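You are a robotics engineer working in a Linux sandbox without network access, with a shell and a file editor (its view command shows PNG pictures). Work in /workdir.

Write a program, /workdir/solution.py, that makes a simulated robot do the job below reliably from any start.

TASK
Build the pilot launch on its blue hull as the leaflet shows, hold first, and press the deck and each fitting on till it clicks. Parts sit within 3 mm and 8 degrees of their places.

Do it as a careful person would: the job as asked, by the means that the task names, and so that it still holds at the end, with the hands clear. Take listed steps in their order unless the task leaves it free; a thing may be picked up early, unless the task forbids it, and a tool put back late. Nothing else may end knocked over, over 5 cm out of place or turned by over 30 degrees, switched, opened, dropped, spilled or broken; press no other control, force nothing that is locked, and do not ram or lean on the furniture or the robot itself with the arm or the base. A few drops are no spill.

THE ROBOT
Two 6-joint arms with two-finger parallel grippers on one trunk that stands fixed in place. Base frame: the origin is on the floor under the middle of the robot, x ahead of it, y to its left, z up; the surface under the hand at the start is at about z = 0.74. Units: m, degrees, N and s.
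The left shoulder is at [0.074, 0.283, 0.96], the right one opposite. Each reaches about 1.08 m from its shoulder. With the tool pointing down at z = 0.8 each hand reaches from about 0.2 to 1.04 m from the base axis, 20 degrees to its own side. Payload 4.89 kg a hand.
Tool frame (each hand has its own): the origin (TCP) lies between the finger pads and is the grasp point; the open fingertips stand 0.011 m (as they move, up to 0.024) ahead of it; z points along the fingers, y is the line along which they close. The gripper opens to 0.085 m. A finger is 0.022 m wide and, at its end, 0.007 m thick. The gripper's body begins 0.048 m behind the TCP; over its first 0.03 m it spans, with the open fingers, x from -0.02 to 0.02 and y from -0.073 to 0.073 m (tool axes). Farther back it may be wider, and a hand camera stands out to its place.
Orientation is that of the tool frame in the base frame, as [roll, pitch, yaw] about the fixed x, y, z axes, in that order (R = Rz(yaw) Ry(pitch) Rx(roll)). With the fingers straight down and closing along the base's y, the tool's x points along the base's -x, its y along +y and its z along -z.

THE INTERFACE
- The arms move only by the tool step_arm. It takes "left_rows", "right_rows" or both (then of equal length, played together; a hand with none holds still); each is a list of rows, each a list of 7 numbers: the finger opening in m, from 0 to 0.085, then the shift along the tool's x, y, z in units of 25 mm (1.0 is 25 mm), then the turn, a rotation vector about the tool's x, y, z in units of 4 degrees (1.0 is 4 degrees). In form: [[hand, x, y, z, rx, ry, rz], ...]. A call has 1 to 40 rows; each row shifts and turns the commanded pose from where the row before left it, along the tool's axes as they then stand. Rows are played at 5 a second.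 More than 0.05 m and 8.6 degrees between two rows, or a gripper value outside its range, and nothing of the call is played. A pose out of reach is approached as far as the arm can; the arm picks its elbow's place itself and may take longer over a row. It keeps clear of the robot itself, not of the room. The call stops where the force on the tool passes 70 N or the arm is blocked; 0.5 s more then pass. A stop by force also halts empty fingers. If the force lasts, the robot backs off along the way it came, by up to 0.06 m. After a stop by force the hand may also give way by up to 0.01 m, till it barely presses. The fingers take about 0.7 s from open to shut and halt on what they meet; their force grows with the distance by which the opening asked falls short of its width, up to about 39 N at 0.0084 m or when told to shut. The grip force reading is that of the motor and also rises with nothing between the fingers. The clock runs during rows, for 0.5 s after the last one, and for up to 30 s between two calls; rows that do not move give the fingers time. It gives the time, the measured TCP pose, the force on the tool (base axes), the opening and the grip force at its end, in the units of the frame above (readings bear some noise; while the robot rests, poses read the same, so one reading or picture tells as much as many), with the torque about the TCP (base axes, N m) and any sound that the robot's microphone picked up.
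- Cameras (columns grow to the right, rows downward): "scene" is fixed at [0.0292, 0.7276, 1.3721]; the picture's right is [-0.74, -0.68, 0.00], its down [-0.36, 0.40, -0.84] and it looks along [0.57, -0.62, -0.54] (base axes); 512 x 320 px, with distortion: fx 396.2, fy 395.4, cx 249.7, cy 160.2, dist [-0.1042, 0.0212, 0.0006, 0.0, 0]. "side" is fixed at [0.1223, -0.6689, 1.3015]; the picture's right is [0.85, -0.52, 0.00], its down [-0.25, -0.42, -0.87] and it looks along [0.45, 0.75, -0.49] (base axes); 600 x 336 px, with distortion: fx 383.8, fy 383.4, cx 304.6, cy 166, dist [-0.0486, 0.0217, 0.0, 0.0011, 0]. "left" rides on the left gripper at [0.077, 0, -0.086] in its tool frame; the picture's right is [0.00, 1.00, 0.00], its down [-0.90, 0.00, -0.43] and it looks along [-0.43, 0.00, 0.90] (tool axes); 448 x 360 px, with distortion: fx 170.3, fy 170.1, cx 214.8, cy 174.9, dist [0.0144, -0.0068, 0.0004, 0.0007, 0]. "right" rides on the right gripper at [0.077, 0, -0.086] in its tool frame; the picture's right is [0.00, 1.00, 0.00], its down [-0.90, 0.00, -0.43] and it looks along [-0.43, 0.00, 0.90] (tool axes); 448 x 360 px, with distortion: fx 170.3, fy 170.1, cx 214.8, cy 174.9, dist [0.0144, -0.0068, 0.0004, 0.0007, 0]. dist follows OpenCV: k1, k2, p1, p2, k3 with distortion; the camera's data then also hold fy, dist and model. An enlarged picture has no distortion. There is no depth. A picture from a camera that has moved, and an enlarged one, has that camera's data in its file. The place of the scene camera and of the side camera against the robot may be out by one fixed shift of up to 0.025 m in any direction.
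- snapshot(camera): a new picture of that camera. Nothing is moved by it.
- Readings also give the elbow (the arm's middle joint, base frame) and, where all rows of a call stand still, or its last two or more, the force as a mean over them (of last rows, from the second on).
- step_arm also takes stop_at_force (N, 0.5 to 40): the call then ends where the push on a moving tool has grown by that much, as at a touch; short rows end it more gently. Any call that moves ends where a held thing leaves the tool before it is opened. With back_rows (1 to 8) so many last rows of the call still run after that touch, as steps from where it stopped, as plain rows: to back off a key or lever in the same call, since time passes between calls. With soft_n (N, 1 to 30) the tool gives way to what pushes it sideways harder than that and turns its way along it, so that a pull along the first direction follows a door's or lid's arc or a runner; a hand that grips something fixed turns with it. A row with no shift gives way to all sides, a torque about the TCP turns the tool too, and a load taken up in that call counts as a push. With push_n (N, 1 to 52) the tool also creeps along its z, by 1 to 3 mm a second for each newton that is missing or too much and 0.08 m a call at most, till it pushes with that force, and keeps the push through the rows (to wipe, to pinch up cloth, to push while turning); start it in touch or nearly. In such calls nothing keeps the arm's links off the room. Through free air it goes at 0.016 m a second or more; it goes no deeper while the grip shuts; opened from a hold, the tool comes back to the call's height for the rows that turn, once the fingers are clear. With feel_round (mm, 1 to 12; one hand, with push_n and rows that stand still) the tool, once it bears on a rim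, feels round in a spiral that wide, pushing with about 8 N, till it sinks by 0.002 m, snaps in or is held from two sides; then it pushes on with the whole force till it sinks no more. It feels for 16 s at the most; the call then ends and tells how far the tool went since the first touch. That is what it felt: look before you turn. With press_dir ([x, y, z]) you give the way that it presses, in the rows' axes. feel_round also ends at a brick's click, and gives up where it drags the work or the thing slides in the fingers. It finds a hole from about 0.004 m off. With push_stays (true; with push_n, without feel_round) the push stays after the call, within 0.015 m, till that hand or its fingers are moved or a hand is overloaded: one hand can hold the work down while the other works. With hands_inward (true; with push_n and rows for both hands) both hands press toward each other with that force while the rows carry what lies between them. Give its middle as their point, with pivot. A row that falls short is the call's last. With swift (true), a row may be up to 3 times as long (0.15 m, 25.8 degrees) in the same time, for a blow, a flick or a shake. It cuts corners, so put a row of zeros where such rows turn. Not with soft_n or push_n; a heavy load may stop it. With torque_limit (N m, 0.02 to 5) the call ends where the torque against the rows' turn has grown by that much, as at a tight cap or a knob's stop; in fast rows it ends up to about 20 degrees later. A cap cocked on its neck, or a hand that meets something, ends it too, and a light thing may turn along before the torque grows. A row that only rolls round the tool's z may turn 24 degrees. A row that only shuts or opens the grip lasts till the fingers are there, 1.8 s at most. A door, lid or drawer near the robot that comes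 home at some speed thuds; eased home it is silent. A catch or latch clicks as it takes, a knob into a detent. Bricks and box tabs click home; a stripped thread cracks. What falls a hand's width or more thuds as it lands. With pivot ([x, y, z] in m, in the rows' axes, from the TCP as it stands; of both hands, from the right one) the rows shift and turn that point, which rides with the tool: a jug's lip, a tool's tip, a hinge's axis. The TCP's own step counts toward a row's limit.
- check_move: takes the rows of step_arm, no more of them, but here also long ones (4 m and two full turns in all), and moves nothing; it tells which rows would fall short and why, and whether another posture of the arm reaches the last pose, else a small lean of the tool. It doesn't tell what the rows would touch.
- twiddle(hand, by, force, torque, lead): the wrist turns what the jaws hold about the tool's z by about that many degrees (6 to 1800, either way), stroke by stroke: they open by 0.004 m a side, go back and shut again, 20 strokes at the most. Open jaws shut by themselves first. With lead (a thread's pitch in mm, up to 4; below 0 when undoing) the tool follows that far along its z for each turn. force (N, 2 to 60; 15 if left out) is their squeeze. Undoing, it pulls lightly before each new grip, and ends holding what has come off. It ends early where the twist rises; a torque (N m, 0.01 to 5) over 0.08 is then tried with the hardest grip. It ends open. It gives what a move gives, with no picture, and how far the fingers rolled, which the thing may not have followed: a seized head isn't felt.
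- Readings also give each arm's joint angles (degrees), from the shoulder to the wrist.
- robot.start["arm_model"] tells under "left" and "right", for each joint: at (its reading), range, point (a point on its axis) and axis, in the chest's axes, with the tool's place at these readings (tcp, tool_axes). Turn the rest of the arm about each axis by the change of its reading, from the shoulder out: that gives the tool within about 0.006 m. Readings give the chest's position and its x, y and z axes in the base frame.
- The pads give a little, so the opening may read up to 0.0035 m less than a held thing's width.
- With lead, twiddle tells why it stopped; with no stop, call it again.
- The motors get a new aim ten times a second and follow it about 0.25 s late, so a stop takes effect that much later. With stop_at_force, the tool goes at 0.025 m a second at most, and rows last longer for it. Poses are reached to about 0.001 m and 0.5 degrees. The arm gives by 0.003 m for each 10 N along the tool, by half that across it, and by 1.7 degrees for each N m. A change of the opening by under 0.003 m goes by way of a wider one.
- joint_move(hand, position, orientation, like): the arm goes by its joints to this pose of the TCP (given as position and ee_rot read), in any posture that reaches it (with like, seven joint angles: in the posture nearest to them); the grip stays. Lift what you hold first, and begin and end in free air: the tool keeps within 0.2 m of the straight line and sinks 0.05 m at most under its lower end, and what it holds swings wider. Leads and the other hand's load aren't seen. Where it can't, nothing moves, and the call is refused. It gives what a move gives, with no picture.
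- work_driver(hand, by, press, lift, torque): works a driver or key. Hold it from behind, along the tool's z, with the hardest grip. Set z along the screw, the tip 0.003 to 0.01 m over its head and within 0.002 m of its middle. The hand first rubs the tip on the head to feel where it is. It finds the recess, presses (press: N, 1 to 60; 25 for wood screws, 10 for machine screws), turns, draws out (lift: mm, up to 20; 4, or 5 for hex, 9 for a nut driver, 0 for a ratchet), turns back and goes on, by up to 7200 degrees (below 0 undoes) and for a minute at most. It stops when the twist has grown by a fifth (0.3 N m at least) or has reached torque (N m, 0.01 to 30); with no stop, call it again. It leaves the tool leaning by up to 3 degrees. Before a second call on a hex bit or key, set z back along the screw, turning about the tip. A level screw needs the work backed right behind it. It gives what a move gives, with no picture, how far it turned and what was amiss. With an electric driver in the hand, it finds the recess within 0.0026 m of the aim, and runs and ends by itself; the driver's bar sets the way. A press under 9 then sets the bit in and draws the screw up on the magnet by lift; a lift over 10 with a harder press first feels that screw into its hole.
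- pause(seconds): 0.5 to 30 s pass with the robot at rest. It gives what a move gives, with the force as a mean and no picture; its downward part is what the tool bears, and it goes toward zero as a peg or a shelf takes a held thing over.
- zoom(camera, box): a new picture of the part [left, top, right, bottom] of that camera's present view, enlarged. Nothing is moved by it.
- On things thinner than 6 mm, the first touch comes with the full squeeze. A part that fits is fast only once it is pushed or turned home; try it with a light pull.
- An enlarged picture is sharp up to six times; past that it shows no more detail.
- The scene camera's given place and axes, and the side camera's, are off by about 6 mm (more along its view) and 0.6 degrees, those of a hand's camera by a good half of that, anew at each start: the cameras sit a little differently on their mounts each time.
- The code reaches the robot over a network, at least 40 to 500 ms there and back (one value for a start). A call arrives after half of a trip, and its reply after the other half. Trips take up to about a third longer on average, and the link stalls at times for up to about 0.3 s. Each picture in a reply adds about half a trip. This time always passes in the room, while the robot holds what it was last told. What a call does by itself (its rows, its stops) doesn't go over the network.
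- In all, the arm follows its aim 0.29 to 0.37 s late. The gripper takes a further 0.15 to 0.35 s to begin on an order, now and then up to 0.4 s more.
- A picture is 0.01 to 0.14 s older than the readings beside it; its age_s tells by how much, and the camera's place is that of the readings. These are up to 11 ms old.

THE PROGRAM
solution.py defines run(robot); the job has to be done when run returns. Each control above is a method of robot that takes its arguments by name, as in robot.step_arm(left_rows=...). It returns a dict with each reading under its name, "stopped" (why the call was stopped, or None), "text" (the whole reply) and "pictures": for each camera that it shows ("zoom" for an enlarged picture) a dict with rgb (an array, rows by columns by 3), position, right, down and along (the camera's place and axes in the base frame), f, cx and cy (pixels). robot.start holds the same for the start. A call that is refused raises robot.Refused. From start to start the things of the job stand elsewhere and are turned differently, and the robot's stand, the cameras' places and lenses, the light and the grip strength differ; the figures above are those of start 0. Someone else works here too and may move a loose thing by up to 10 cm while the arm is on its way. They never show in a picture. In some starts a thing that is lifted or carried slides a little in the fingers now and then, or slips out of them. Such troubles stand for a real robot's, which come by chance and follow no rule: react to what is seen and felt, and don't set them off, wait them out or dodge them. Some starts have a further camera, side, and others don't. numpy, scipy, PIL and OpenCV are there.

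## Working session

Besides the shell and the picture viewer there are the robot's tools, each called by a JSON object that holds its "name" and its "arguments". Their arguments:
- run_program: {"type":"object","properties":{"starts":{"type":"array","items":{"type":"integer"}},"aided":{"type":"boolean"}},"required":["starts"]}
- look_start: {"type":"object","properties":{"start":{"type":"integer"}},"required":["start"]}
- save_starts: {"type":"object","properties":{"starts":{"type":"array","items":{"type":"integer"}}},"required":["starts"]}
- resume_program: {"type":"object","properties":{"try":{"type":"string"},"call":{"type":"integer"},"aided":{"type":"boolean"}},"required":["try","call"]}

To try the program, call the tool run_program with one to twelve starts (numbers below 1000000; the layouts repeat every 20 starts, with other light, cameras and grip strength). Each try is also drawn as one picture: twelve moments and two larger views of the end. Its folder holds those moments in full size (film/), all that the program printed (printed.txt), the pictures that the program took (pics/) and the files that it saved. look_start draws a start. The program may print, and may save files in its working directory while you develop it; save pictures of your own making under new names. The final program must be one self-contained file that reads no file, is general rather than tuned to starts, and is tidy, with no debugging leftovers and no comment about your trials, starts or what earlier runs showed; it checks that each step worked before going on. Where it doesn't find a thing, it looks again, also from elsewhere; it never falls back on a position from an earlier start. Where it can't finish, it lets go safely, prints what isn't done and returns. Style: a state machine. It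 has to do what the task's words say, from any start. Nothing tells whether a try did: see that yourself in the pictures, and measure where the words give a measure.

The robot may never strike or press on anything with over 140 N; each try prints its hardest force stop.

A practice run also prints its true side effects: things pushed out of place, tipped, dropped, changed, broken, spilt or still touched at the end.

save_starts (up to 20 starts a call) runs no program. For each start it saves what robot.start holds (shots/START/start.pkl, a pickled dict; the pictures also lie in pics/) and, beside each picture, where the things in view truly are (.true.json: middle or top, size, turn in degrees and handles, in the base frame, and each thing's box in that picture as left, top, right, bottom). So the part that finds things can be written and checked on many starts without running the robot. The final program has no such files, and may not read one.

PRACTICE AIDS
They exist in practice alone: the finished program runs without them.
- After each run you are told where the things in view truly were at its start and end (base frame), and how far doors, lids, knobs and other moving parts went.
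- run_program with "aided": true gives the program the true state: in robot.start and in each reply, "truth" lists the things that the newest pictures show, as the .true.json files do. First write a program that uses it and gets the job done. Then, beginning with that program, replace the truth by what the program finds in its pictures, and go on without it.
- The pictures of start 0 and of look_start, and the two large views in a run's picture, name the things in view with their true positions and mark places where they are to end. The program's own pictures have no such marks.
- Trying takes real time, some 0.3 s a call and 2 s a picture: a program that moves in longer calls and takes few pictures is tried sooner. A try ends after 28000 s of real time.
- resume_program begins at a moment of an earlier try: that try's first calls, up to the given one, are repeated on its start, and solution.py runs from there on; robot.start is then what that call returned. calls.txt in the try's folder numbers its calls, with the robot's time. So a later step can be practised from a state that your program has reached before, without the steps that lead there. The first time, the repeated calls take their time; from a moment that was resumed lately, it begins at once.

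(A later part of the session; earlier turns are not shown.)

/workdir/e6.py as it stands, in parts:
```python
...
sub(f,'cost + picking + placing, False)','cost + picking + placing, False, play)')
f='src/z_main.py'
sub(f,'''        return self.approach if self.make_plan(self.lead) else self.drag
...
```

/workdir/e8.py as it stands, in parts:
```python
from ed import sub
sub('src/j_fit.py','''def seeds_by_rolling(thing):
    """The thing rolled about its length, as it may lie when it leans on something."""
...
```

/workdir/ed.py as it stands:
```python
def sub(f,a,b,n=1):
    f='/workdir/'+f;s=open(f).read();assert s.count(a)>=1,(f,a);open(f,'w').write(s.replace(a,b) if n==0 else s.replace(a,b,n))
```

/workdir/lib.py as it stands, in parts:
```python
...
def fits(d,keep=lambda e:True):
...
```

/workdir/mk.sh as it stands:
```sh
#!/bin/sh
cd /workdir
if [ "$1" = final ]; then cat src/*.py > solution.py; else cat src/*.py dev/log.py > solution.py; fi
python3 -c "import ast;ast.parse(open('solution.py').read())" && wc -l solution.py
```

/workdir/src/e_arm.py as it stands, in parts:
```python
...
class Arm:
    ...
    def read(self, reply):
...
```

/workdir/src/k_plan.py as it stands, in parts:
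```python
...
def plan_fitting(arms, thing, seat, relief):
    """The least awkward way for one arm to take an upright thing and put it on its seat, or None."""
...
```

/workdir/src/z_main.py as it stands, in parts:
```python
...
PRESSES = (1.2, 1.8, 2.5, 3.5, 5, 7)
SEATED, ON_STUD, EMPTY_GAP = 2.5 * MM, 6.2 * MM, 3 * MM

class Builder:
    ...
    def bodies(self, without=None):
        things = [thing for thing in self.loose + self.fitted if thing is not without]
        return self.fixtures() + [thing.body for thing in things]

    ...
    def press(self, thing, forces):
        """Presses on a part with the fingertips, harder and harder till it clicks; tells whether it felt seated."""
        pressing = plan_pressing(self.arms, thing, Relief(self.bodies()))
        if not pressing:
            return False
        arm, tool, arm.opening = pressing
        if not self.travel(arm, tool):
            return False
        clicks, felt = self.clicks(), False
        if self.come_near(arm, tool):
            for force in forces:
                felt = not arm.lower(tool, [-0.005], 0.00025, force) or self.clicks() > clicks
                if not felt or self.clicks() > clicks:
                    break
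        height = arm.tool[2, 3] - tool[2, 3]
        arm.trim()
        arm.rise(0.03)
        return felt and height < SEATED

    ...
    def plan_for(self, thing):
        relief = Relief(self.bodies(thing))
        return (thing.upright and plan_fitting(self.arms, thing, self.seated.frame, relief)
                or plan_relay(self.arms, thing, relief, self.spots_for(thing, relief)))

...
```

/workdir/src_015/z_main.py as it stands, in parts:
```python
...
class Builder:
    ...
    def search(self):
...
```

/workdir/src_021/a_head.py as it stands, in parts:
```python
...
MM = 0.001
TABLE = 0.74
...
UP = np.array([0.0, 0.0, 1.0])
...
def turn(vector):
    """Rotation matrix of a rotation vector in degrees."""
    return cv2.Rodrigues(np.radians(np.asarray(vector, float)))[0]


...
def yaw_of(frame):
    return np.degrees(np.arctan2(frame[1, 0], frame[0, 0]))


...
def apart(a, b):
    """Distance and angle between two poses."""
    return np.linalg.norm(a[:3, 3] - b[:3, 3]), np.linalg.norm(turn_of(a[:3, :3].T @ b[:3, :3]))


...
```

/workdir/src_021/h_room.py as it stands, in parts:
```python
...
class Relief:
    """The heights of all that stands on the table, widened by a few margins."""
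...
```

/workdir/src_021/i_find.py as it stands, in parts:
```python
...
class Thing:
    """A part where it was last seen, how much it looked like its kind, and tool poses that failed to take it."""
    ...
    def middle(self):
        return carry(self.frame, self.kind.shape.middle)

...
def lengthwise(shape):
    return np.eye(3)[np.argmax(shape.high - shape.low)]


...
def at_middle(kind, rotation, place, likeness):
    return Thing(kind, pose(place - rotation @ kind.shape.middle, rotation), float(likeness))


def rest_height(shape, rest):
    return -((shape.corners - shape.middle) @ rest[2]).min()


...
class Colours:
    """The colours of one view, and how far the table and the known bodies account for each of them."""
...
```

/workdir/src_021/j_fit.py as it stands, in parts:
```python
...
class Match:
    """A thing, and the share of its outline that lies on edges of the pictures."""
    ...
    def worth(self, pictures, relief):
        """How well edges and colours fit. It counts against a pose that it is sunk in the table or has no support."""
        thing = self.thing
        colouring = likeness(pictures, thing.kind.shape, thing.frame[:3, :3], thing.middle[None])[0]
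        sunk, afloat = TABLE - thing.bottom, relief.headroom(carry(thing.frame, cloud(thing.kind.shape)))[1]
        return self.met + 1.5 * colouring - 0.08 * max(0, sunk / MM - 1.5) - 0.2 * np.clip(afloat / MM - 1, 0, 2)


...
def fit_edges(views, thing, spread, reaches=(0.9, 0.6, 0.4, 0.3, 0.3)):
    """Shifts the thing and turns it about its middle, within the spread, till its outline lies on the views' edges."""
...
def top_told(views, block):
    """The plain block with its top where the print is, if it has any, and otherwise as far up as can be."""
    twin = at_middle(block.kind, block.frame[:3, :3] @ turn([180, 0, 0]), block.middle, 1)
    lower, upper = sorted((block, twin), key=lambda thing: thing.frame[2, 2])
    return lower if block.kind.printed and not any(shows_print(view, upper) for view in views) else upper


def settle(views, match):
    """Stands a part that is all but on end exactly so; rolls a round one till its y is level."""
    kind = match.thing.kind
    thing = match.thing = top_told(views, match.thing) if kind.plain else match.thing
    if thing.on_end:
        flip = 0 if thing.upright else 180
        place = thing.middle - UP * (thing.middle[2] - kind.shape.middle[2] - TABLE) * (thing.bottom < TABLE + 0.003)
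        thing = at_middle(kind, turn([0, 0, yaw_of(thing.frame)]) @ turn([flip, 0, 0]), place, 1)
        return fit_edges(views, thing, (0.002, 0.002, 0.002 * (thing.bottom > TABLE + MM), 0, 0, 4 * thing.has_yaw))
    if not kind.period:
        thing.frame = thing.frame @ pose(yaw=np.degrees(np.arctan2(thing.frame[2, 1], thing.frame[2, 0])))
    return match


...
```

```bash
cd /workdir && python3 - <<'EOF'
from ed import sub
sub('src/j_fit.py','''def settle(views, match):
    """Stands a part that is all but on end exactly so; rolls a round one till its y is level."""
    kind = match.thing.kind
    thing = match.thing = top_told(views, match.thing) if kind.plain else match.thing
    if thing.on_end:
        flip = 0 if thing.upright else 180
        place = thing.middle - UP * (thing.middle[2] - kind.shape.middle[2] - TABLE) * (thing.bottom < TABLE + 0.003)
        thing = at_middle(kind, turn([0, 0, yaw_of(thing.frame)]) @ turn([flip, 0, 0]), place, 1)
        return fit_edges(views, thing, (0.002, 0.002, 0.002 * (thing.bottom > TABLE + MM), 0, 0, 4 * thing.has_yaw))
    if not kind.period:
''','''def fit_square(views, thing, on_table):
    """Fits the thing with its steepest axis set plumb, and with its bottom held on the table if it is there."""
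    rotation, place = thing.frame[:3, :3], thing.middle
    rotation = turn(np.degrees(np.cross(rotation @ rotation[2].round(), UP))) @ rotation
    if on_table:
        place[2] = TABLE + rest_height(thing.kind.shape, rotation)
    spread = (0.002, 0.002, 0.002 * (not on_table), 0, 0, 4 * thing.has_yaw)
    return fit_edges(views, at_middle(thing.kind, rotation, place, 1), spread, (1.2, 0.9, 0.6, 0.4, 0.3, 0.3))


def settle(views, match):
    """Sets a part that all but rests on a face exactly so; rolls a round one till its y is level.

    A plain block looks much the same on either of its long faces, so both are tried.
    """
    thing, kind, on_table = match.thing, match.thing.kind, match.thing.bottom < TABLE + 0.003
    if kind.plain and on_table and np.abs(thing.frame[2, :3]).max() > 0.97:
        rolled = at_middle(kind, thing.frame[:3, :3] @ turn(90 * lengthwise(kind.shape)), thing.middle, 1)
        match = max((fit_square(views, one, True) for one in (thing, rolled)), key=lambda match: match.met)
    thing = match.thing = top_told(views, match.thing) if kind.plain else match.thing
    if thing.on_end:
        return fit_square(views, thing, on_table)
    if not kind.period:
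''')
EOF
cat > t48.py <<'EOF'
import glob,re,sys,collections,numpy as np
H=collections.defaultdict(list)
for d in sorted(sum((glob.glob('runs/'+g) for g in sys.argv[1:]),[])):
    L=open(d+'/events.txt').read().split('\n')
    for i,l in enumerate(L):
        m=re.match(r'\s+PRESS (.*) \[\S+ \S+ (\S+)\]',l)
        if not m:continue
        z=None;snap=None
        for k in L[i+1:]:
            if not k.startswith('     #'):break
            if 'stop_at_force' in k:
                z=float(re.search(r'\[\S+ \S+ (\S+)\] F',k).group(1))
                if 'snap' in k:snap=float(re.search(r"force': ([\d.]+)",k).group(1))
        if z is not None:H[m.group(1)].append((z-float(m.group(2)),snap,d))
for k,v in H.items():
    h=np.array([x[0] for x in v]);print(k,len(h),np.sort(h).round(1).tolist() if k in('trim weight','battery','motor','servo') else (h.min().round(1),h.max().round(1)),collections.Counter(x[1] for x in v))
EOF
python3 t48.py '018_*' '020_*' '021_*'
cat > t49.py <<'EOF'
from lib import *
for d in sorted(sum((glob.glob('runs/'+g) for g in sys.argv[1:]),[])):
  for e in fits(d,lambda e:e['fn']=='locate' and e['views'] and e['out']):
    t=Thing(e['k'],e['out'][0]);V=e['views'];R=Relief(V[0].bodies[1:]);P=[Colours(v,e['tint']) for v in V]
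    m0=fit_edges(V,t,(0,0,0,0,0,0),(0.3,));m=settle(V,Match(Thing(t.kind,t.frame),m0.met))
    d_,a=apart(t.frame,m.thing.frame)
    if a>3 or d_>0.001 or m.met<m0.met-0.06:print(e['run'],V[0].n,e['kind'],t.frame[2,:3].round(2),m.thing.frame[2,:3].round(2),'met %.2f %.2f worth %.2f'%(m0.met,m.met,m.worth(P,R)),'%.1f %.0f'%(np.linalg.norm(t.middle-m.thing.middle)*1e3,a),flush=True)
EOF
python3 t49.py '018_*' '020_*' '021_*'
```

```text
trim weight 27 [-0.5, -0.4, -0.3, -0.3, -0.3, -0.3, -0.1, 0.0, 0.0, 0.0, 0.0, 0.1, 0.1, 0.1, 0.1, 0.1, 0.1, 0.1, 0.1, 0.1, 0.2, 0.2, 0.2, 0.3, 0.3, 0.3, 0.3] Counter({None: 27})
battery 27 [-0.5, -0.3, -0.3, -0.3, -0.2, -0.2, -0.2, -0.1, -0.1, -0.1, -0.1, 0.0, 0.0, 0.0, 0.0, 0.0, 0.0, 0.1, 0.1, 0.1, 0.1, 0.1, 0.1, 0.2, 0.2, 0.5, 0.5] Counter({None: 27})
motor 26 [-0.8, -0.6, -0.6, -0.6, -0.5, -0.5, -0.5, -0.5, -0.5, -0.4, -0.4, -0.4, -0.4, -0.4, -0.3, -0.3, -0.2, -0.2, -0.1, 0.0, 0.0, 0.0, 0.0, 0.1, 0.2, 0.5] Counter({None: 26})
servo 26 [-0.6, -0.4, -0.3, -0.3, -0.2, -0.1, 0.0, 0.0, 0.0, 0.1, 0.1, 0.1, 0.1, 0.1, 0.2, 0.2, 0.2, 0.2, 0.2, 0.2, 0.2, 0.2, 0.3, 0.3, 0.3, 0.4] Counter({None: 26})
life raft 26 (np.float64(-0.3), np.float64(0.5)) Counter({1.8: 24, 1.2: 2})
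cabin 31 (np.float64(-0.2), np.float64(1.0)) Counter({1.8: 22, 1.2: 5, None: 4})
smoke stack 25 (np.float64(-0.1), np.float64(0.9)) Counter({1.8: 22, 1.2: 3})
vent 26 (np.float64(0.0), np.float64(1.4)) Counter({1.8: 20, 1.2: 6})
wheelhouse 30 (np.float64(-0.1), np.float64(1.2)) Counter({1.8: 24, None: 4, 1.2: 2})
roof 29 (np.float64(0.1), np.float64(1.1)) Counter({1.8: 20, 1.2: 4, None: 4, 2.5: 1})
radar dome 24 (np.float64(0.2), np.float64(1.5)) Counter({1.8: 16, 1.2: 8})
mast 29 (np.float64(0.0), np.float64(1.8)) Counter({1.8: 21, 1.2: 4, None: 3, 3.5: 1})
deck 7 (np.float64(-0.2), np.float64(0.7)) Counter({None: 5, 1.2: 1, 1.8: 1})
winch 1 (np.float64(0.5), np.float64(0.5)) Counter({1.8: 1})
towing post 1 (np.float64(0.2), np.float64(0.2)) Counter({None: 1})
020_start2 141 trim weight [-1.   -0.    0.08] [-0.  0.  1.] met 0.65 0.75 worth 1.59 0.3 180
020_start9 98 trim weight [-1.   -0.01  0.04] [-0.  0.  1.] met 0.70 0.87 worth 1.59 0.7 179
021_start33 97 trim weight [-1.    0.    0.03] [-0.  0.  1.] met 0.76 0.74 worth 1.73 1.0 180
021_start44 98 trim weight [-1.   -0.01  0.  ] [-0. -0.  1.] met 0.74 0.72 worth 1.70 0.2 180
021_start44 202 trim weight [-1.   -0.01  0.  ] [-1. -0.  0.] met 0.83 0.77 worth 1.74 0.5 1
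021_start44 227 trim weight [-1.   -0.03  0.09] [-0.  0.  1.] met 0.69 0.76 worth 1.75 0.8 180
```

```bash
cd /workdir && python3 - <<'EOF'
from ed import sub
sub('src/z_main.py','SEATED, ON_STUD, EMPTY_GAP = 2.5 * MM, 6.2 * MM, 3 * MM','FLUSH, SEATED, ON_STUD, EMPTY_GAP = 1.3 * MM, 2.5 * MM, 6.2 * MM, 3 * MM')
sub('src/z_main.py','return felt and height < SEATED','return felt and height < (SEATED if thing.kind.clicks else FLUSH)')
sub('src/z_main.py','''        relief = Relief(self.bodies(thing))
        return (thing.upright and plan_fitting(''','''        """Straight to its seat if it surely stands upright, which of a plain block shows only on the table."""
        relief = Relief(self.bodies(thing))
        upright = thing.upright and (thing.bottom < TABLE + MM or not thing.kind.plain)
        return (upright and plan_fitting(''')
EOF
./mk.sh; awk 'length>120' src/*.py
```

```text
2220 solution.py
```

{"name": "run_program", "arguments": {"starts": [45,46,47,48,49,50,51,52,53,54,55,56]}}

```text
start 45: the program ran to its end; ended at 1084 s after 560 calls; force stops 0; side effects: none; picture: runs/029_start45/film.png
truly, at the start (base frame, m): steering servo middle [0.814, 0.308, 0.753], turned 79.0 degrees; launch motor middle [0.572, 0.324, 0.75], turned 118.0 degrees; launch battery middle [0.799, 0.359, 0.75], turned -4.0 degrees; trim weight middle [0.899, 0.207, 0.748], turned -79.0 degrees; main deck middle [0.612, 0.175, 0.758], turned -97.0 degrees; deck bollard middle [0.522, 0.408, 0.75], turned 121.0 degrees; deck bollard middle [0.727, 0.4, 0.75], turned 99.0 degrees; deck bollard middle [0.739, 0.504, 0.75], turned -47.0 degrees; deck bollard middle [0.884, 0.284, 0.75], turned -29.0 degrees; towing post middle [0.575, -0.103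, 0.753], turned 36.0 degrees; anchor winch middle [0.806, -0.158, 0.753], turned 8.0 degrees; launch cabin middle [0.623, 0.021, 0.756], turned -7.0 degrees; life raft middle [0.794, -0.21, 0.753], turned 58.0 degrees; mushroom vent middle [0.657, -0.249, 0.75], turned -25.0 degrees; smoke stack middle [0.793, -0.26, 0.757], turned -59.0 degrees; wheelhouse middle [0.601, -0.18, 0.756], turned -163.0 degrees
truly, at the end (base frame, m): steering servo middle [0.76, 0.173, 0.789], turned 90.0 degrees; launch motor middle [0.759, 0.128, 0.786], turned -90.0 degrees; launch battery middle [0.76, 0.066, 0.786], turned -90.0 degrees; trim weight middle [0.759, 0.017, 0.784], turned -90.0 degrees; main deck middle [0.76, 0.095, 0.829], turned -90.0 degrees; deck bollard middle [0.795, 0.242, 0.82], turned 31.0 degrees; deck bollard middle [0.724, -0.03, 0.82], turned 7.0 degrees; deck bollard middle [0.725, 0.242, 0.82], turned -142.0 degrees; deck bollard middle [0.794, -0.03, 0.82], turned -104.0 degrees; towing post middle [0.76, 0.222, 0.823], turned 126.0 degrees; anchor winch middle [0.759, -0.057, 0.823], turned 90.0 degrees; launch cabin middle [0.759, 0.055, 0.837], turned -90.0 degrees; life raft middle [0.76, 0.179, 0.833], turned -90.0 degrees; mushroom vent middle [0.76, 0.086, 0.857], turned 65.0 degrees; smoke stack middle [0.76, 0.135, 0.857], turned -27.0 degrees; wheelhouse middle [0.759, 0.043, 0.863], turned -90.0 degrees
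The pilot launch is built.
sim 1084 s, cpu 31 s

start 46: the program ran to its end; ended at 1101 s after 546 calls; force stops 0; side effects: none; picture: runs/029_start46/film.png
truly, at the start (base frame, m): steering servo middle [0.684, 0.456, 0.753], turned 40.0 degrees; launch motor middle [0.544, 0.373, 0.75], turned -12.0 degrees; launch battery middle [0.921, 0.521, 0.75], turned -94.0 degrees; trim weight middle [0.633, 0.424, 0.748], turned 93.0 degrees; main deck middle [0.587, 0.22, 0.758], turned -82.0 degrees; deck bollard middle [0.789, 0.407, 0.75], turned -68.0 degrees; deck bollard middle [0.666, 0.072, 0.75], turned -42.0 degrees; deck bollard middle [0.709, 0.345, 0.75], turned 71.0 degrees; deck bollard middle [0.673, 0.154, 0.75], turned -88.0 degrees; towing post middle [0.882, -0.162, 0.753], turned -114.0 degrees; anchor winch middle [0.907, -0.074, 0.753], turned 130.0 degrees; launch cabin middle [0.723, -0.207, 0.756], turned -9.0 degrees; life raft middle [0.543, -0.199, 0.753], turned -105.0 degrees; mushroom vent middle [0.592, 0.008, 0.75], turned -29.0 degrees; smoke stack middle [0.588, 0.062, 0.757], turned 22.0 degrees; wheelhouse middle [0.567, -0.063, 0.756], turned -160.0 degrees
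truly, at the end (base frame, m): steering servo middle [0.76, 0.223, 0.789], turned -90.0 degrees; launch motor middle [0.76, 0.178, 0.786], turned -89.0 degrees; launch battery middle [0.76, 0.116, 0.786], turned -90.0 degrees; trim weight middle [0.76, 0.067, 0.784], turned -90.0 degrees; main deck middle [0.76, 0.145, 0.829], turned -90.0 degrees; deck bollard middle [0.724, 0.292, 0.82], turned -7.0 degrees; deck bollard middle [0.795, 0.02, 0.82], turned -132.0 degrees; deck bollard middle [0.794, 0.292, 0.82], turned -139.0 degrees; deck bollard middle [0.725, 0.02, 0.82], turned -178.0 degrees; towing post middle [0.759, 0.272, 0.823], turned -84.0 degrees; anchor winch middle [0.76, -0.007, 0.823], turned 90.0 degrees; launch cabin middle [0.76, 0.105, 0.837], turned -90.0 degrees; life raft middle [0.759, 0.229, 0.833], turned -90.0 degrees; mushroom vent middle [0.76, 0.136, 0.857], turned -56.0 degrees; smoke stack middle [0.76, 0.185, 0.857], turned 43.0 degrees; wheelhouse middle [0.76, 0.093, 0.863], turned -90.0 degrees
The pilot launch is built.
sim 1101 s, cpu 43 s

start 47: the program ran to its end; ended at 1185 s after 542 calls; force stops 0; side effects: none; picture: runs/029_start47/film.png
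truly, at the start (base frame, m): steering servo middle [0.632, 0.502, 0.753], turned -43.0 degrees; launch motor middle [0.542, 0.583, 0.75], turned -96.0 degrees; launch battery middle [0.578, 0.437, 0.75], turned 176.0 degrees; trim weight middle [0.917, 0.166, 0.748], turned -9.0 degrees; main deck middle [0.63, 0.202, 0.758], turned 89.0 degrees; deck bollard middle [0.658, 0.331, 0.75], turned -48.0 degrees; deck bollard middle [0.773, 0.473, 0.75], turned 134.0 degrees; deck bollard middle [0.667, 0.447, 0.75], turned -143.0 degrees; deck bollard middle [0.657, 0.409, 0.75], turned -129.0 degrees; towing post middle [0.828, -0.142, 0.753], turned 25.0 degrees; anchor winch middle [0.866, 0.158, 0.753], turned 24.0 degrees; launch cabin middle [0.591, 0.02, 0.756], turned -93.0 degrees; life raft middle [0.917, -0.194, 0.753], turned -35.0 degrees; mushroom vent middle [0.595, -0.092, 0.75], turned 175.0 degrees; smoke stack middle [0.596, -0.193, 0.757], turned -88.0 degrees; wheelhouse middle [0.897, -0.01, 0.756], turned 97.0 degrees
truly, at the end (base frame, m): steering servo middle [0.759, 0.172, 0.789], turned -90.0 degrees; launch motor middle [0.759, 0.128, 0.786], turned -90.0 degrees; launch battery middle [0.76, 0.065, 0.786], turned 90.0 degrees; trim weight middle [0.76, 0.016, 0.784], turned -90.0 degrees; main deck middle [0.76, 0.095, 0.829], turned -90.0 degrees; deck bollard middle [0.795, -0.03, 0.82], turned -123.0 degrees; deck bollard middle [0.724, 0.242, 0.82], turned 119.0 degrees; deck bollard middle [0.794, 0.242, 0.82], turned 158.0 degrees; deck bollard middle [0.725, -0.03, 0.82], turned 127.0 degrees; towing post middle [0.759, 0.222, 0.823], turned 54.0 degrees; anchor winch middle [0.76, -0.057, 0.823], turned 90.0 degrees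; launch cabin middle [0.76, 0.055, 0.837], turned -90.0 degrees; life raft middle [0.759, 0.179, 0.833], turned 90.0 degrees; mushroom vent middle [0.76, 0.086, 0.857], turned 133.0 degrees; smoke stack middle [0.759, 0.135, 0.857], turned -57.0 degrees; wheelhouse middle [0.76, 0.043, 0.863], turned -90.0 degrees
The pilot launch is built.
sim 1185 s, cpu 29 s

start 48: the program ran to its end; ended at 1170 s after 588 calls; force stops 0; side effects: none; picture: runs/029_start48/film.png
truly, at the start (base frame, m): steering servo middle [0.725, 0.293, 0.753], turned 44.0 degrees; launch motor middle [0.651, 0.5, 0.75], turned -134.0 degrees; launch battery middle [0.69, 0.359, 0.75], turned 101.0 degrees; trim weight middle [0.831, 0.3, 0.748], turned -63.0 degrees; main deck middle [0.609, 0.153, 0.758], turned 78.0 degrees; deck bollard middle [0.805, 0.492, 0.75], turned -63.0 degrees; deck bollard middle [0.556, 0.533, 0.75], turned -112.0 degrees; deck bollard middle [0.898, 0.262, 0.75], turned -112.0 degrees; deck bollard middle [0.924, 0.179, 0.75], turned -135.0 degrees; towing post middle [0.749, -0.244, 0.753], turned 43.0 degrees; anchor winch middle [0.623, -0.166, 0.753], turned 47.0 degrees; launch cabin middle [0.593, -0.014, 0.756], turned 1.0 degrees; life raft middle [0.889, -0.314, 0.753], turned 141.0 degrees; mushroom vent middle [0.891, -0.156, 0.75], turned 132.0 degrees; smoke stack middle [0.71, -0.298, 0.757], turned -46.0 degrees; wheelhouse middle [0.814, -0.188, 0.756], turned -6.0 degrees
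truly, at the end (base frame, m): steering servo middle [0.759, 0.172, 0.789], turned -90.0 degrees; launch motor middle [0.76, 0.128, 0.786], turned -90.0 degrees; launch battery middle [0.76, 0.067, 0.786], turned 90.0 degrees; trim weight middle [0.759, 0.017, 0.784], turned -90.0 degrees; main deck middle [0.76, 0.095, 0.829], turned -90.0 degrees; deck bollard middle [0.794, 0.242, 0.82], turned -78.0 degrees; deck bollard middle [0.724, 0.242, 0.82], turned -142.0 degrees; deck bollard middle [0.725, -0.03, 0.82], turned 173.0 degrees; deck bollard middle [0.795, -0.03, 0.82], turned 150.0 degrees; towing post middle [0.76, 0.222, 0.823], turned 103.0 degrees; anchor winch middle [0.76, -0.057, 0.823], turned 90.0 degrees; launch cabin middle [0.76, 0.055, 0.837], turned -90.0 degrees; life raft middle [0.759, 0.179, 0.833], turned -90.0 degrees; mushroom vent middle [0.76, 0.086, 0.857], turned -151.0 degrees; smoke stack middle [0.759, 0.135, 0.857], turned -17.0 degrees; wheelhouse middle [0.76, 0.043, 0.863], turned -90.0 degrees
The pilot launch is built.
sim 1170 s, cpu 35 s

start 49: the program ran to its end; ended at 1714 s after 730 calls; force stops 0; side effects: none; picture: runs/029_start49/film.png
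truly, at the start (base frame, m): steering servo middle [0.482, 0.198, 0.753], turned 14.0 degrees; launch motor middle [0.536, 0.238, 0.75], turned 81.0 degrees; launch battery middle [0.71, 0.223, 0.75], turned 97.0 degrees; trim weight middle [0.857, 0.135, 0.748], turned -113.0 degrees; main deck middle [0.545, 0.065, 0.758], turned -88.0 degrees; deck bollard middle [0.531, 0.313, 0.75], turned -44.0 degrees; deck bollard middle [0.621, 0.024, 0.75], turned 69.0 degrees; deck bollard middle [0.77, 0.238, 0.75], turned 146.0 degrees; deck bollard middle [0.531, 0.353, 0.75], turned 78.0 degrees; towing post middle [0.829, -0.066, 0.753], turned 80.0 degrees; anchor winch middle [0.689, -0.322, 0.753], turned -14.0 degrees; launch cabin middle [0.514, -0.125, 0.756], turned -68.0 degrees; life raft middle [0.593, -0.11, 0.753], turned 128.0 degrees; mushroom vent middle [0.889, -0.333, 0.75], turned -104.0 degrees; smoke stack middle [0.864, 0.004, 0.757], turned 130.0 degrees; wheelhouse middle [0.574, -0.234, 0.756], turned -44.0 degrees
truly, at the end (base frame, m): steering servo middle [0.71, 0.072, 0.789], turned -90.0 degrees; launch motor middle [0.71, 0.028, 0.786], turned -90.0 degrees; launch battery middle [0.709, -0.034, 0.786], turned 90.0 degrees; trim weight middle [0.71, -0.083, 0.784], turned 90.0 degrees; main deck middle [0.71, -0.005, 0.829], turned -90.0 degrees; deck bollard middle [0.745, 0.142, 0.82], turned -95.0 degrees; deck bollard middle [0.745, -0.13, 0.82], turned 158.0 degrees; deck bollard middle [0.675, -0.13, 0.82], turned 56.0 degrees; deck bollard middle [0.675, 0.142, 0.82], turned -47.0 degrees; towing post middle [0.71, 0.122, 0.823], turned 155.0 degrees; anchor winch middle [0.71, -0.157, 0.823], turned 90.0 degrees;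 launch cabin middle [0.71, -0.045, 0.837], turned -90.0 degrees; life raft middle [0.71, 0.079, 0.833], turned 90.0 degrees; mushroom vent middle [0.71, -0.014, 0.857], turned -11.0 degrees; smoke stack middle [0.71, 0.035, 0.857], turned 130.0 degrees; wheelhouse middle [0.71, -0.057, 0.863], turned -90.0 degrees
The pilot launch is built.
sim 1714 s, cpu 179 s

start 50: the program ran to its end; ended at 1108 s after 562 calls; force stops 0; side effects: none; picture: runs/029_start50/film.png
truly, at the start (base frame, m): steering servo middle [0.854, 0.204, 0.753], turned -34.0 degrees; launch motor middle [0.526, 0.312, 0.75], turned -16.0 degrees; launch battery middle [0.646, 0.308, 0.75], turned -18.0 degrees; trim weight middle [0.76, 0.199, 0.748], turned -136.0 degrees; main deck middle [0.554, 0.11, 0.758], turned 86.0 degrees; deck bollard middle [0.837, 0.257, 0.75], turned 58.0 degrees; deck bollard middle [0.825, -0.063, 0.75], turned -55.0 degrees; deck bollard middle [0.719, 0.427, 0.75], turned 159.0 degrees; deck bollard middle [0.523, 0.249, 0.75], turned -2.0 degrees; towing post middle [0.718, -0.276, 0.753], turned -68.0 degrees; anchor winch middle [0.664, -0.366, 0.753], turned -42.0 degrees; launch cabin middle [0.842, -0.244, 0.756], turned -41.0 degrees; life raft middle [0.761, -0.268, 0.753], turned -179.0 degrees; mushroom vent middle [0.514, -0.272, 0.75], turned -74.0 degrees; smoke stack middle [0.87, -0.042, 0.757], turned 170.0 degrees; wheelhouse middle [0.562, -0.08, 0.756], turned 120.0 degrees
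truly, at the end (base frame, m): steering servo middle [0.709, 0.072, 0.789], turned -90.0 degrees; launch motor middle [0.709, 0.028, 0.786], turned -90.0 degrees; launch battery middle [0.71, -0.034, 0.786], turned -90.0 degrees; trim weight middle [0.709, -0.083, 0.784], turned 90.0 degrees; main deck middle [0.71, -0.005, 0.829], turned -90.0 degrees; deck bollard middle [0.744, 0.142, 0.82], turned 43.0 degrees; deck bollard middle [0.745, -0.13, 0.82], turned 5.0 degrees; deck bollard middle [0.674, 0.142, 0.82], turned 131.0 degrees; deck bollard middle [0.675, -0.13, 0.82], turned -77.0 degrees; towing post middle [0.709, 0.122, 0.823], turned 21.0 degrees; anchor winch middle [0.71, -0.157, 0.823], turned 90.0 degrees; launch cabin middle [0.71, -0.045, 0.837], turned -90.0 degrees; life raft middle [0.71, 0.079, 0.833], turned -90.0 degrees; mushroom vent middle [0.71, -0.014, 0.857], turned -3.0 degrees; smoke stack middle [0.71, 0.035, 0.857], turned 151.0 degrees; wheelhouse middle [0.71, -0.057, 0.863], turned -90.0 degrees
The pilot launch is built.
sim 1108 s, cpu 40 s

start 51: the program ran to its end; ended at 1116 s after 549 calls; force stops 0; side effects: none; picture: runs/029_start51/film.png
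truly, at the start (base frame, m): steering servo middle [0.694, 0.288, 0.753], turned -173.0 degrees; launch motor middle [0.604, 0.476, 0.75], turned 153.0 degrees; launch battery middle [0.761, 0.308, 0.75], turned -56.0 degrees; trim weight middle [0.575, 0.298, 0.748], turned 130.0 degrees; main deck middle [0.456, 0.192, 0.758], turned 97.0 degrees; deck bollard middle [0.691, 0.405, 0.75], turned -78.0 degrees; deck bollard middle [0.54, 0.157, 0.75], turned -69.0 degrees; deck bollard middle [0.646, 0.33, 0.75], turned -79.0 degrees; deck bollard middle [0.483, 0.405, 0.75], turned -19.0 degrees; towing post middle [0.665, -0.131, 0.753], turned 78.0 degrees; anchor winch middle [0.559, 0.066, 0.753], turned -165.0 degrees; launch cabin middle [0.476, -0.152, 0.756], turned 109.0 degrees; life raft middle [0.785, -0.085, 0.753], turned 77.0 degrees; mushroom vent middle [0.552, -0.062, 0.75], turned -19.0 degrees; smoke stack middle [0.596, -0.238, 0.757], turned 151.0 degrees; wheelhouse middle [0.748, -0.177, 0.756], turned 29.0 degrees
truly, at the end (base frame, m): steering servo middle [0.66, 0.172, 0.789], turned -90.0 degrees; launch motor middle [0.659, 0.128, 0.786], turned -90.0 degrees; launch battery middle [0.659, 0.067, 0.786], turned -90.0 degrees; trim weight middle [0.66, 0.017, 0.784], turned 90.0 degrees; main deck middle [0.659, 0.095, 0.829], turned -90.0 degrees; deck bollard middle [0.625, 0.242, 0.82], turned -93.0 degrees; deck bollard middle [0.694, -0.03, 0.82], turned -129.0 degrees; deck bollard middle [0.624, -0.03, 0.82], turned -139.0 degrees; deck bollard middle [0.695, 0.242, 0.82], turned -34.0 degrees; towing post middle [0.66, 0.222, 0.823], turned -118.0 degrees; anchor winch middle [0.659, -0.057, 0.823], turned 90.0 degrees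; launch cabin middle [0.659, 0.055, 0.837], turned -90.0 degrees; life raft middle [0.66, 0.179, 0.833], turned 90.0 degrees; mushroom vent middle [0.659, 0.086, 0.857], turned 39.0 degrees; smoke stack middle [0.66, 0.135, 0.857], turned 176.0 degrees; wheelhouse middle [0.659, 0.043, 0.863], turned -90.0 degrees
The pilot launch is built.
sim 1115 s, cpu 39 s

start 52: the program ran to its end; ended at 1192 s after 601 calls; force stops 0; side effects: none; picture: runs/029_start52/film.png
truly, at the start (base frame, m): steering servo middle [0.789, 0.212, 0.753], turned -145.0 degrees; launch motor middle [0.627, 0.387, 0.75], turned 41.0 degrees; launch battery middle [0.708, 0.281, 0.75], turned 120.0 degrees; trim weight middle [0.74, 0.369, 0.748], turned -69.0 degrees; main deck middle [0.552, 0.011, 0.758], turned -91.0 degrees; deck bollard middle [0.962, 0.357, 0.75], turned -10.0 degrees; deck bollard middle [0.67, 0.207, 0.75], turned 6.0 degrees; deck bollard middle [0.647, 0.243, 0.75], turned 53.0 degrees; deck bollard middle [0.548, 0.165, 0.75], turned -144.0 degrees; towing post middle [0.788, -0.238, 0.753], turned -31.0 degrees; anchor winch middle [0.498, -0.154, 0.753], turned 88.0 degrees; launch cabin middle [0.551, -0.343, 0.756], turned -95.0 degrees; life raft middle [0.544, -0.24, 0.753], turned 10.0 degrees; mushroom vent middle [0.635, -0.293, 0.75], turned -150.0 degrees; smoke stack middle [0.688, -0.37, 0.757], turned 120.0 degrees; wheelhouse middle [0.838, -0.335, 0.756], turned 162.0 degrees
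truly, at the end (base frame, m): steering servo middle [0.71, 0.072, 0.789], turned 90.0 degrees; launch motor middle [0.709, 0.028, 0.786], turned -90.0 degrees; launch battery middle [0.709, -0.034, 0.786], turned 90.0 degrees; trim weight middle [0.709, -0.083, 0.784], turned -90.0 degrees; main deck middle [0.709, -0.005, 0.829], turned -90.0 degrees; deck bollard middle [0.675, 0.142, 0.82], turned -100.0 degrees; deck bollard middle [0.674, -0.13, 0.82], turned 5.0 degrees; deck bollard middle [0.745, 0.142, 0.82], turned 68.0 degrees; deck bollard middle [0.744, -0.13, 0.82], turned -114.0 degrees; towing post middle [0.71, 0.122, 0.823], turned 28.0 degrees; anchor winch middle [0.709, -0.157, 0.823], turned 90.0 degrees; launch cabin middle [0.709, -0.045, 0.837], turned -90.0 degrees; life raft middle [0.71, 0.079, 0.833], turned -90.0 degrees; mushroom vent middle [0.709, -0.014, 0.857], turned -70.0 degrees; smoke stack middle [0.71, 0.035, 0.857], turned 166.0 degrees; wheelhouse middle [0.709, -0.057, 0.863], turned -90.0 degrees
The pilot launch is built.
sim 1192 s, cpu 62 s

start 53: the program ran to its end; ended at 1044 s after 525 calls; force stops 0; side effects: none; picture: runs/029_start53/film.png
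truly, at the start (base frame, m): steering servo middle [0.532, 0.25, 0.753], turned 153.0 degrees; launch motor middle [0.709, 0.335, 0.75], turned 12.0 degrees; launch battery middle [0.655, 0.196, 0.75], turned 80.0 degrees; trim weight middle [0.891, 0.137, 0.748], turned -139.0 degrees; main deck middle [0.603, 0.008, 0.758], turned -76.0 degrees; deck bollard middle [0.652, 0.256, 0.75], turned 58.0 degrees; deck bollard middle [0.802, 0.178, 0.75], turned 80.0 degrees; deck bollard middle [0.711, 0.273, 0.75], turned 81.0 degrees; deck bollard middle [0.873, 0.012, 0.75], turned -93.0 degrees; towing post middle [0.628, -0.448, 0.753], turned 120.0 degrees; anchor winch middle [0.993, -0.388, 0.753], turned -122.0 degrees; launch cabin middle [0.704, -0.319, 0.756], turned 146.0 degrees; life raft middle [0.749, -0.432, 0.753], turned -128.0 degrees; mushroom vent middle [0.598, -0.305, 0.75], turned 51.0 degrees; smoke stack middle [0.979, -0.249, 0.757], turned -116.0 degrees; wheelhouse middle [0.851, -0.339, 0.756], turned -71.0 degrees
truly, at the end (base frame, m): steering servo middle [0.759, 0.022, 0.789], turned 91.0 degrees; launch motor middle [0.759, -0.022, 0.786], turned -89.0 degrees; launch battery middle [0.76, -0.083, 0.786], turned 90.0 degrees; trim weight middle [0.76, -0.133, 0.784], turned 90.0 degrees; main deck middle [0.76, -0.055, 0.829], turned -90.0 degrees; deck bollard middle [0.794, 0.092, 0.82], turned 43.0 degrees; deck bollard middle [0.725, -0.18, 0.82], turned 36.0 degrees; deck bollard middle [0.724, 0.092, 0.82], turned 66.0 degrees; deck bollard middle [0.795, -0.18, 0.82], turned 86.0 degrees; towing post middle [0.759, 0.072, 0.823], turned -135.0 degrees; anchor winch middle [0.76, -0.207, 0.823], turned -90.0 degrees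; launch cabin middle [0.76, -0.095, 0.837], turned -90.0 degrees; life raft middle [0.759, 0.029, 0.833], turned -89.0 degrees; mushroom vent middle [0.76, -0.064, 0.857], turned 128.0 degrees; smoke stack middle [0.76, -0.015, 0.857], turned -115.0 degrees; wheelhouse middle [0.76, -0.107, 0.863], turned -90.0 degrees
The pilot launch is built.
sim 1044 s, cpu 28 s

start 54: the program ran to its end; ended at 1114 s after 579 calls; force stops 0; side effects: none; picture: runs/029_start54/film.png
truly, at the start (base frame, m): steering servo middle [0.625, 0.148, 0.753], turned -88.0 degrees; launch motor middle [0.608, 0.375, 0.75], turned 37.0 degrees; launch battery middle [0.467, 0.125, 0.75], turned 87.0 degrees; trim weight middle [0.537, 0.343, 0.748], turned -134.0 degrees; main deck middle [0.545, 0.165, 0.758], turned -88.0 degrees; deck bollard middle [0.486, 0.331, 0.75], turned -1.0 degrees; deck bollard middle [0.606, 0.019, 0.75], turned -157.0 degrees; deck bollard middle [0.798, 0.209, 0.75], turned -21.0 degrees; deck bollard middle [0.732, 0.343, 0.75], turned -106.0 degrees; towing post middle [0.778, -0.245, 0.753], turned -89.0 degrees; anchor winch middle [0.548, -0.198, 0.753], turned -59.0 degrees; launch cabin middle [0.512, 0.002, 0.756], turned 91.0 degrees; life raft middle [0.695, -0.151, 0.753], turned -39.0 degrees; mushroom vent middle [0.455, 0.067, 0.75], turned 104.0 degrees; smoke stack middle [0.832, 0.003, 0.757], turned -141.0 degrees; wheelhouse middle [0.521, -0.123, 0.756], turned -70.0 degrees
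truly, at the end (base frame, m): steering servo middle [0.71, 0.172, 0.789], turned -90.0 degrees; launch motor middle [0.71, 0.128, 0.786], turned -90.0 degrees; launch battery middle [0.71, 0.066, 0.786], turned 90.0 degrees; trim weight middle [0.71, 0.017, 0.784], turned 90.0 degrees; main deck middle [0.71, 0.095, 0.829], turned -90.0 degrees; deck bollard middle [0.745, 0.242, 0.82], turned -1.0 degrees; deck bollard middle [0.744, -0.03, 0.82], turned -82.0 degrees; deck bollard middle [0.674, -0.03, 0.82], turned -111.0 degrees; deck bollard middle [0.675, 0.242, 0.82], turned -106.0 degrees; towing post middle [0.71, 0.222, 0.823], turned -28.0 degrees; anchor winch middle [0.709, -0.057, 0.823], turned 90.0 degrees; launch cabin middle [0.71, 0.055, 0.837], turned -90.0 degrees; life raft middle [0.71, 0.179, 0.833], turned -91.0 degrees; mushroom vent middle [0.71, 0.086, 0.857], turned 41.0 degrees; smoke stack middle [0.71, 0.135, 0.857], turned -139.0 degrees; wheelhouse middle [0.71, 0.043, 0.863], turned -90.0 degrees
The pilot launch is built.
sim 1114 s, cpu 37 s

start 55: the program ran to its end; ended at 1212 s after 638 calls; force stops 0; side effects: none; picture: runs/029_start55/film.png
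truly, at the start (base frame, m): steering servo middle [0.569, 0.431, 0.753], turned 59.0 degrees; launch motor middle [0.45, 0.25, 0.75], turned -14.0 degrees; launch battery middle [0.41, 0.412, 0.75], turned 34.0 degrees; trim weight middle [0.5, 0.376, 0.748], turned -53.0 degrees; main deck middle [0.474, 0.085, 0.758], turned -98.0 degrees; deck bollard middle [0.558, 0.327, 0.75], turned 128.0 degrees; deck bollard middle [0.591, 0.377, 0.75], turned -26.0 degrees; deck bollard middle [0.363, 0.321, 0.75], turned -167.0 degrees; deck bollard middle [0.548, 0.371, 0.75], turned 27.0 degrees; towing post middle [0.713, -0.253, 0.753], turned 82.0 degrees; anchor winch middle [0.785, -0.335, 0.753], turned 144.0 degrees; launch cabin middle [0.508, -0.237, 0.756], turned 0.0 degrees; life raft middle [0.478, -0.083, 0.753], turned -53.0 degrees; mushroom vent middle [0.792, -0.157, 0.75], turned 173.0 degrees; smoke stack middle [0.75, -0.163, 0.757], turned 68.0 degrees; wheelhouse middle [0.655, -0.319, 0.756], turned -54.0 degrees
truly, at the end (base frame, m): steering servo middle [0.61, 0.122, 0.789], turned -90.0 degrees; launch motor middle [0.611, 0.078, 0.786], turned -90.0 degrees; launch battery middle [0.611, 0.016, 0.786], turned -90.0 degrees; trim weight middle [0.61, -0.033, 0.784], turned -90.0 degrees; main deck middle [0.61, 0.045, 0.829], turned -90.0 degrees; deck bollard middle [0.575, -0.08, 0.82], turned 36.0 degrees; deck bollard middle [0.575, 0.192, 0.82], turned -115.0 degrees; deck bollard middle [0.645, -0.08, 0.82], turned 102.0 degrees; deck bollard middle [0.645, 0.192, 0.82], turned -109.0 degrees; towing post middle [0.61, 0.172, 0.823], turned 135.0 degrees; anchor winch middle [0.61, -0.107, 0.823], turned -90.0 degrees;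 launch cabin middle [0.61, 0.005, 0.837], turned -90.0 degrees; life raft middle [0.61, 0.129, 0.833], turned -90.0 degrees; mushroom vent middle [0.61, 0.036, 0.857], turned -168.0 degrees; smoke stack middle [0.61, 0.085, 0.857], turned 98.0 degrees; wheelhouse middle [0.61, -0.007, 0.863], turned -90.0 degrees
The pilot launch is built.
sim 1212 s, cpu 52 s

start 56: the program ran to its end; ended at 1167 s after 542 calls; force stops 0; side effects: none; picture: runs/029_start56/film.png
truly, at the start (base frame, m): steering servo middle [0.574, 0.429, 0.753], turned -15.0 degrees; launch motor middle [0.568, 0.377, 0.75], turned -91.0 degrees; launch battery middle [0.79, 0.187, 0.75], turned -98.0 degrees; trim weight middle [0.446, 0.276, 0.748], turned -167.0 degrees; main deck middle [0.521, 0.136, 0.758], turned -97.0 degrees; deck bollard middle [0.891, 0.314, 0.75], turned -93.0 degrees; deck bollard middle [0.558, 0.295, 0.75], turned 56.0 degrees; deck bollard middle [0.678, 0.35, 0.75], turned -23.0 degrees; deck bollard middle [0.554, 0.492, 0.75], turned 179.0 degrees; towing post middle [0.491, -0.311, 0.753], turned -39.0 degrees; anchor winch middle [0.565, -0.075, 0.753], turned -64.0 degrees; launch cabin middle [0.476, -0.04, 0.756], turned 151.0 degrees; life raft middle [0.547, -0.122, 0.753], turned -90.0 degrees; mushroom vent middle [0.507, -0.162, 0.75], turned -4.0 degrees; smoke stack middle [0.798, -0.164, 0.757], turned 98.0 degrees; wheelhouse middle [0.605, -0.246, 0.756], turned -28.0 degrees
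truly, at the end (base frame, m): steering servo middle [0.661, 0.122, 0.789], turned -90.0 degrees; launch motor middle [0.66, 0.078, 0.786], turned -90.0 degrees; launch battery middle [0.66, 0.017, 0.786], turned 90.0 degrees; trim weight middle [0.66, -0.033, 0.784], turned 90.0 degrees; main deck middle [0.66, 0.045, 0.829], turned -90.0 degrees; deck bollard middle [0.624, -0.08, 0.82], turned 176.0 degrees; deck bollard middle [0.694, -0.08, 0.82], turned -35.0 degrees; deck bollard middle [0.696, 0.192, 0.82], turned -99.0 degrees; deck bollard middle [0.626, 0.192, 0.82], turned 74.0 degrees; towing post middle [0.66, 0.172, 0.823], turned 52.0 degrees; anchor winch middle [0.659, -0.107, 0.823], turned -90.0 degrees; launch cabin middle [0.66, 0.005, 0.837], turned -90.0 degrees; life raft middle [0.66, 0.129, 0.833], turned -90.0 degrees; mushroom vent middle [0.66, 0.036, 0.857], turned 75.0 degrees; smoke stack middle [0.66, 0.085, 0.857], turned 109.0 degrees; wheelhouse middle [0.659, -0.007, 0.863], turned -90.0 degrees
The pilot launch is built.
sim 1167 s, cpu 26 s
```

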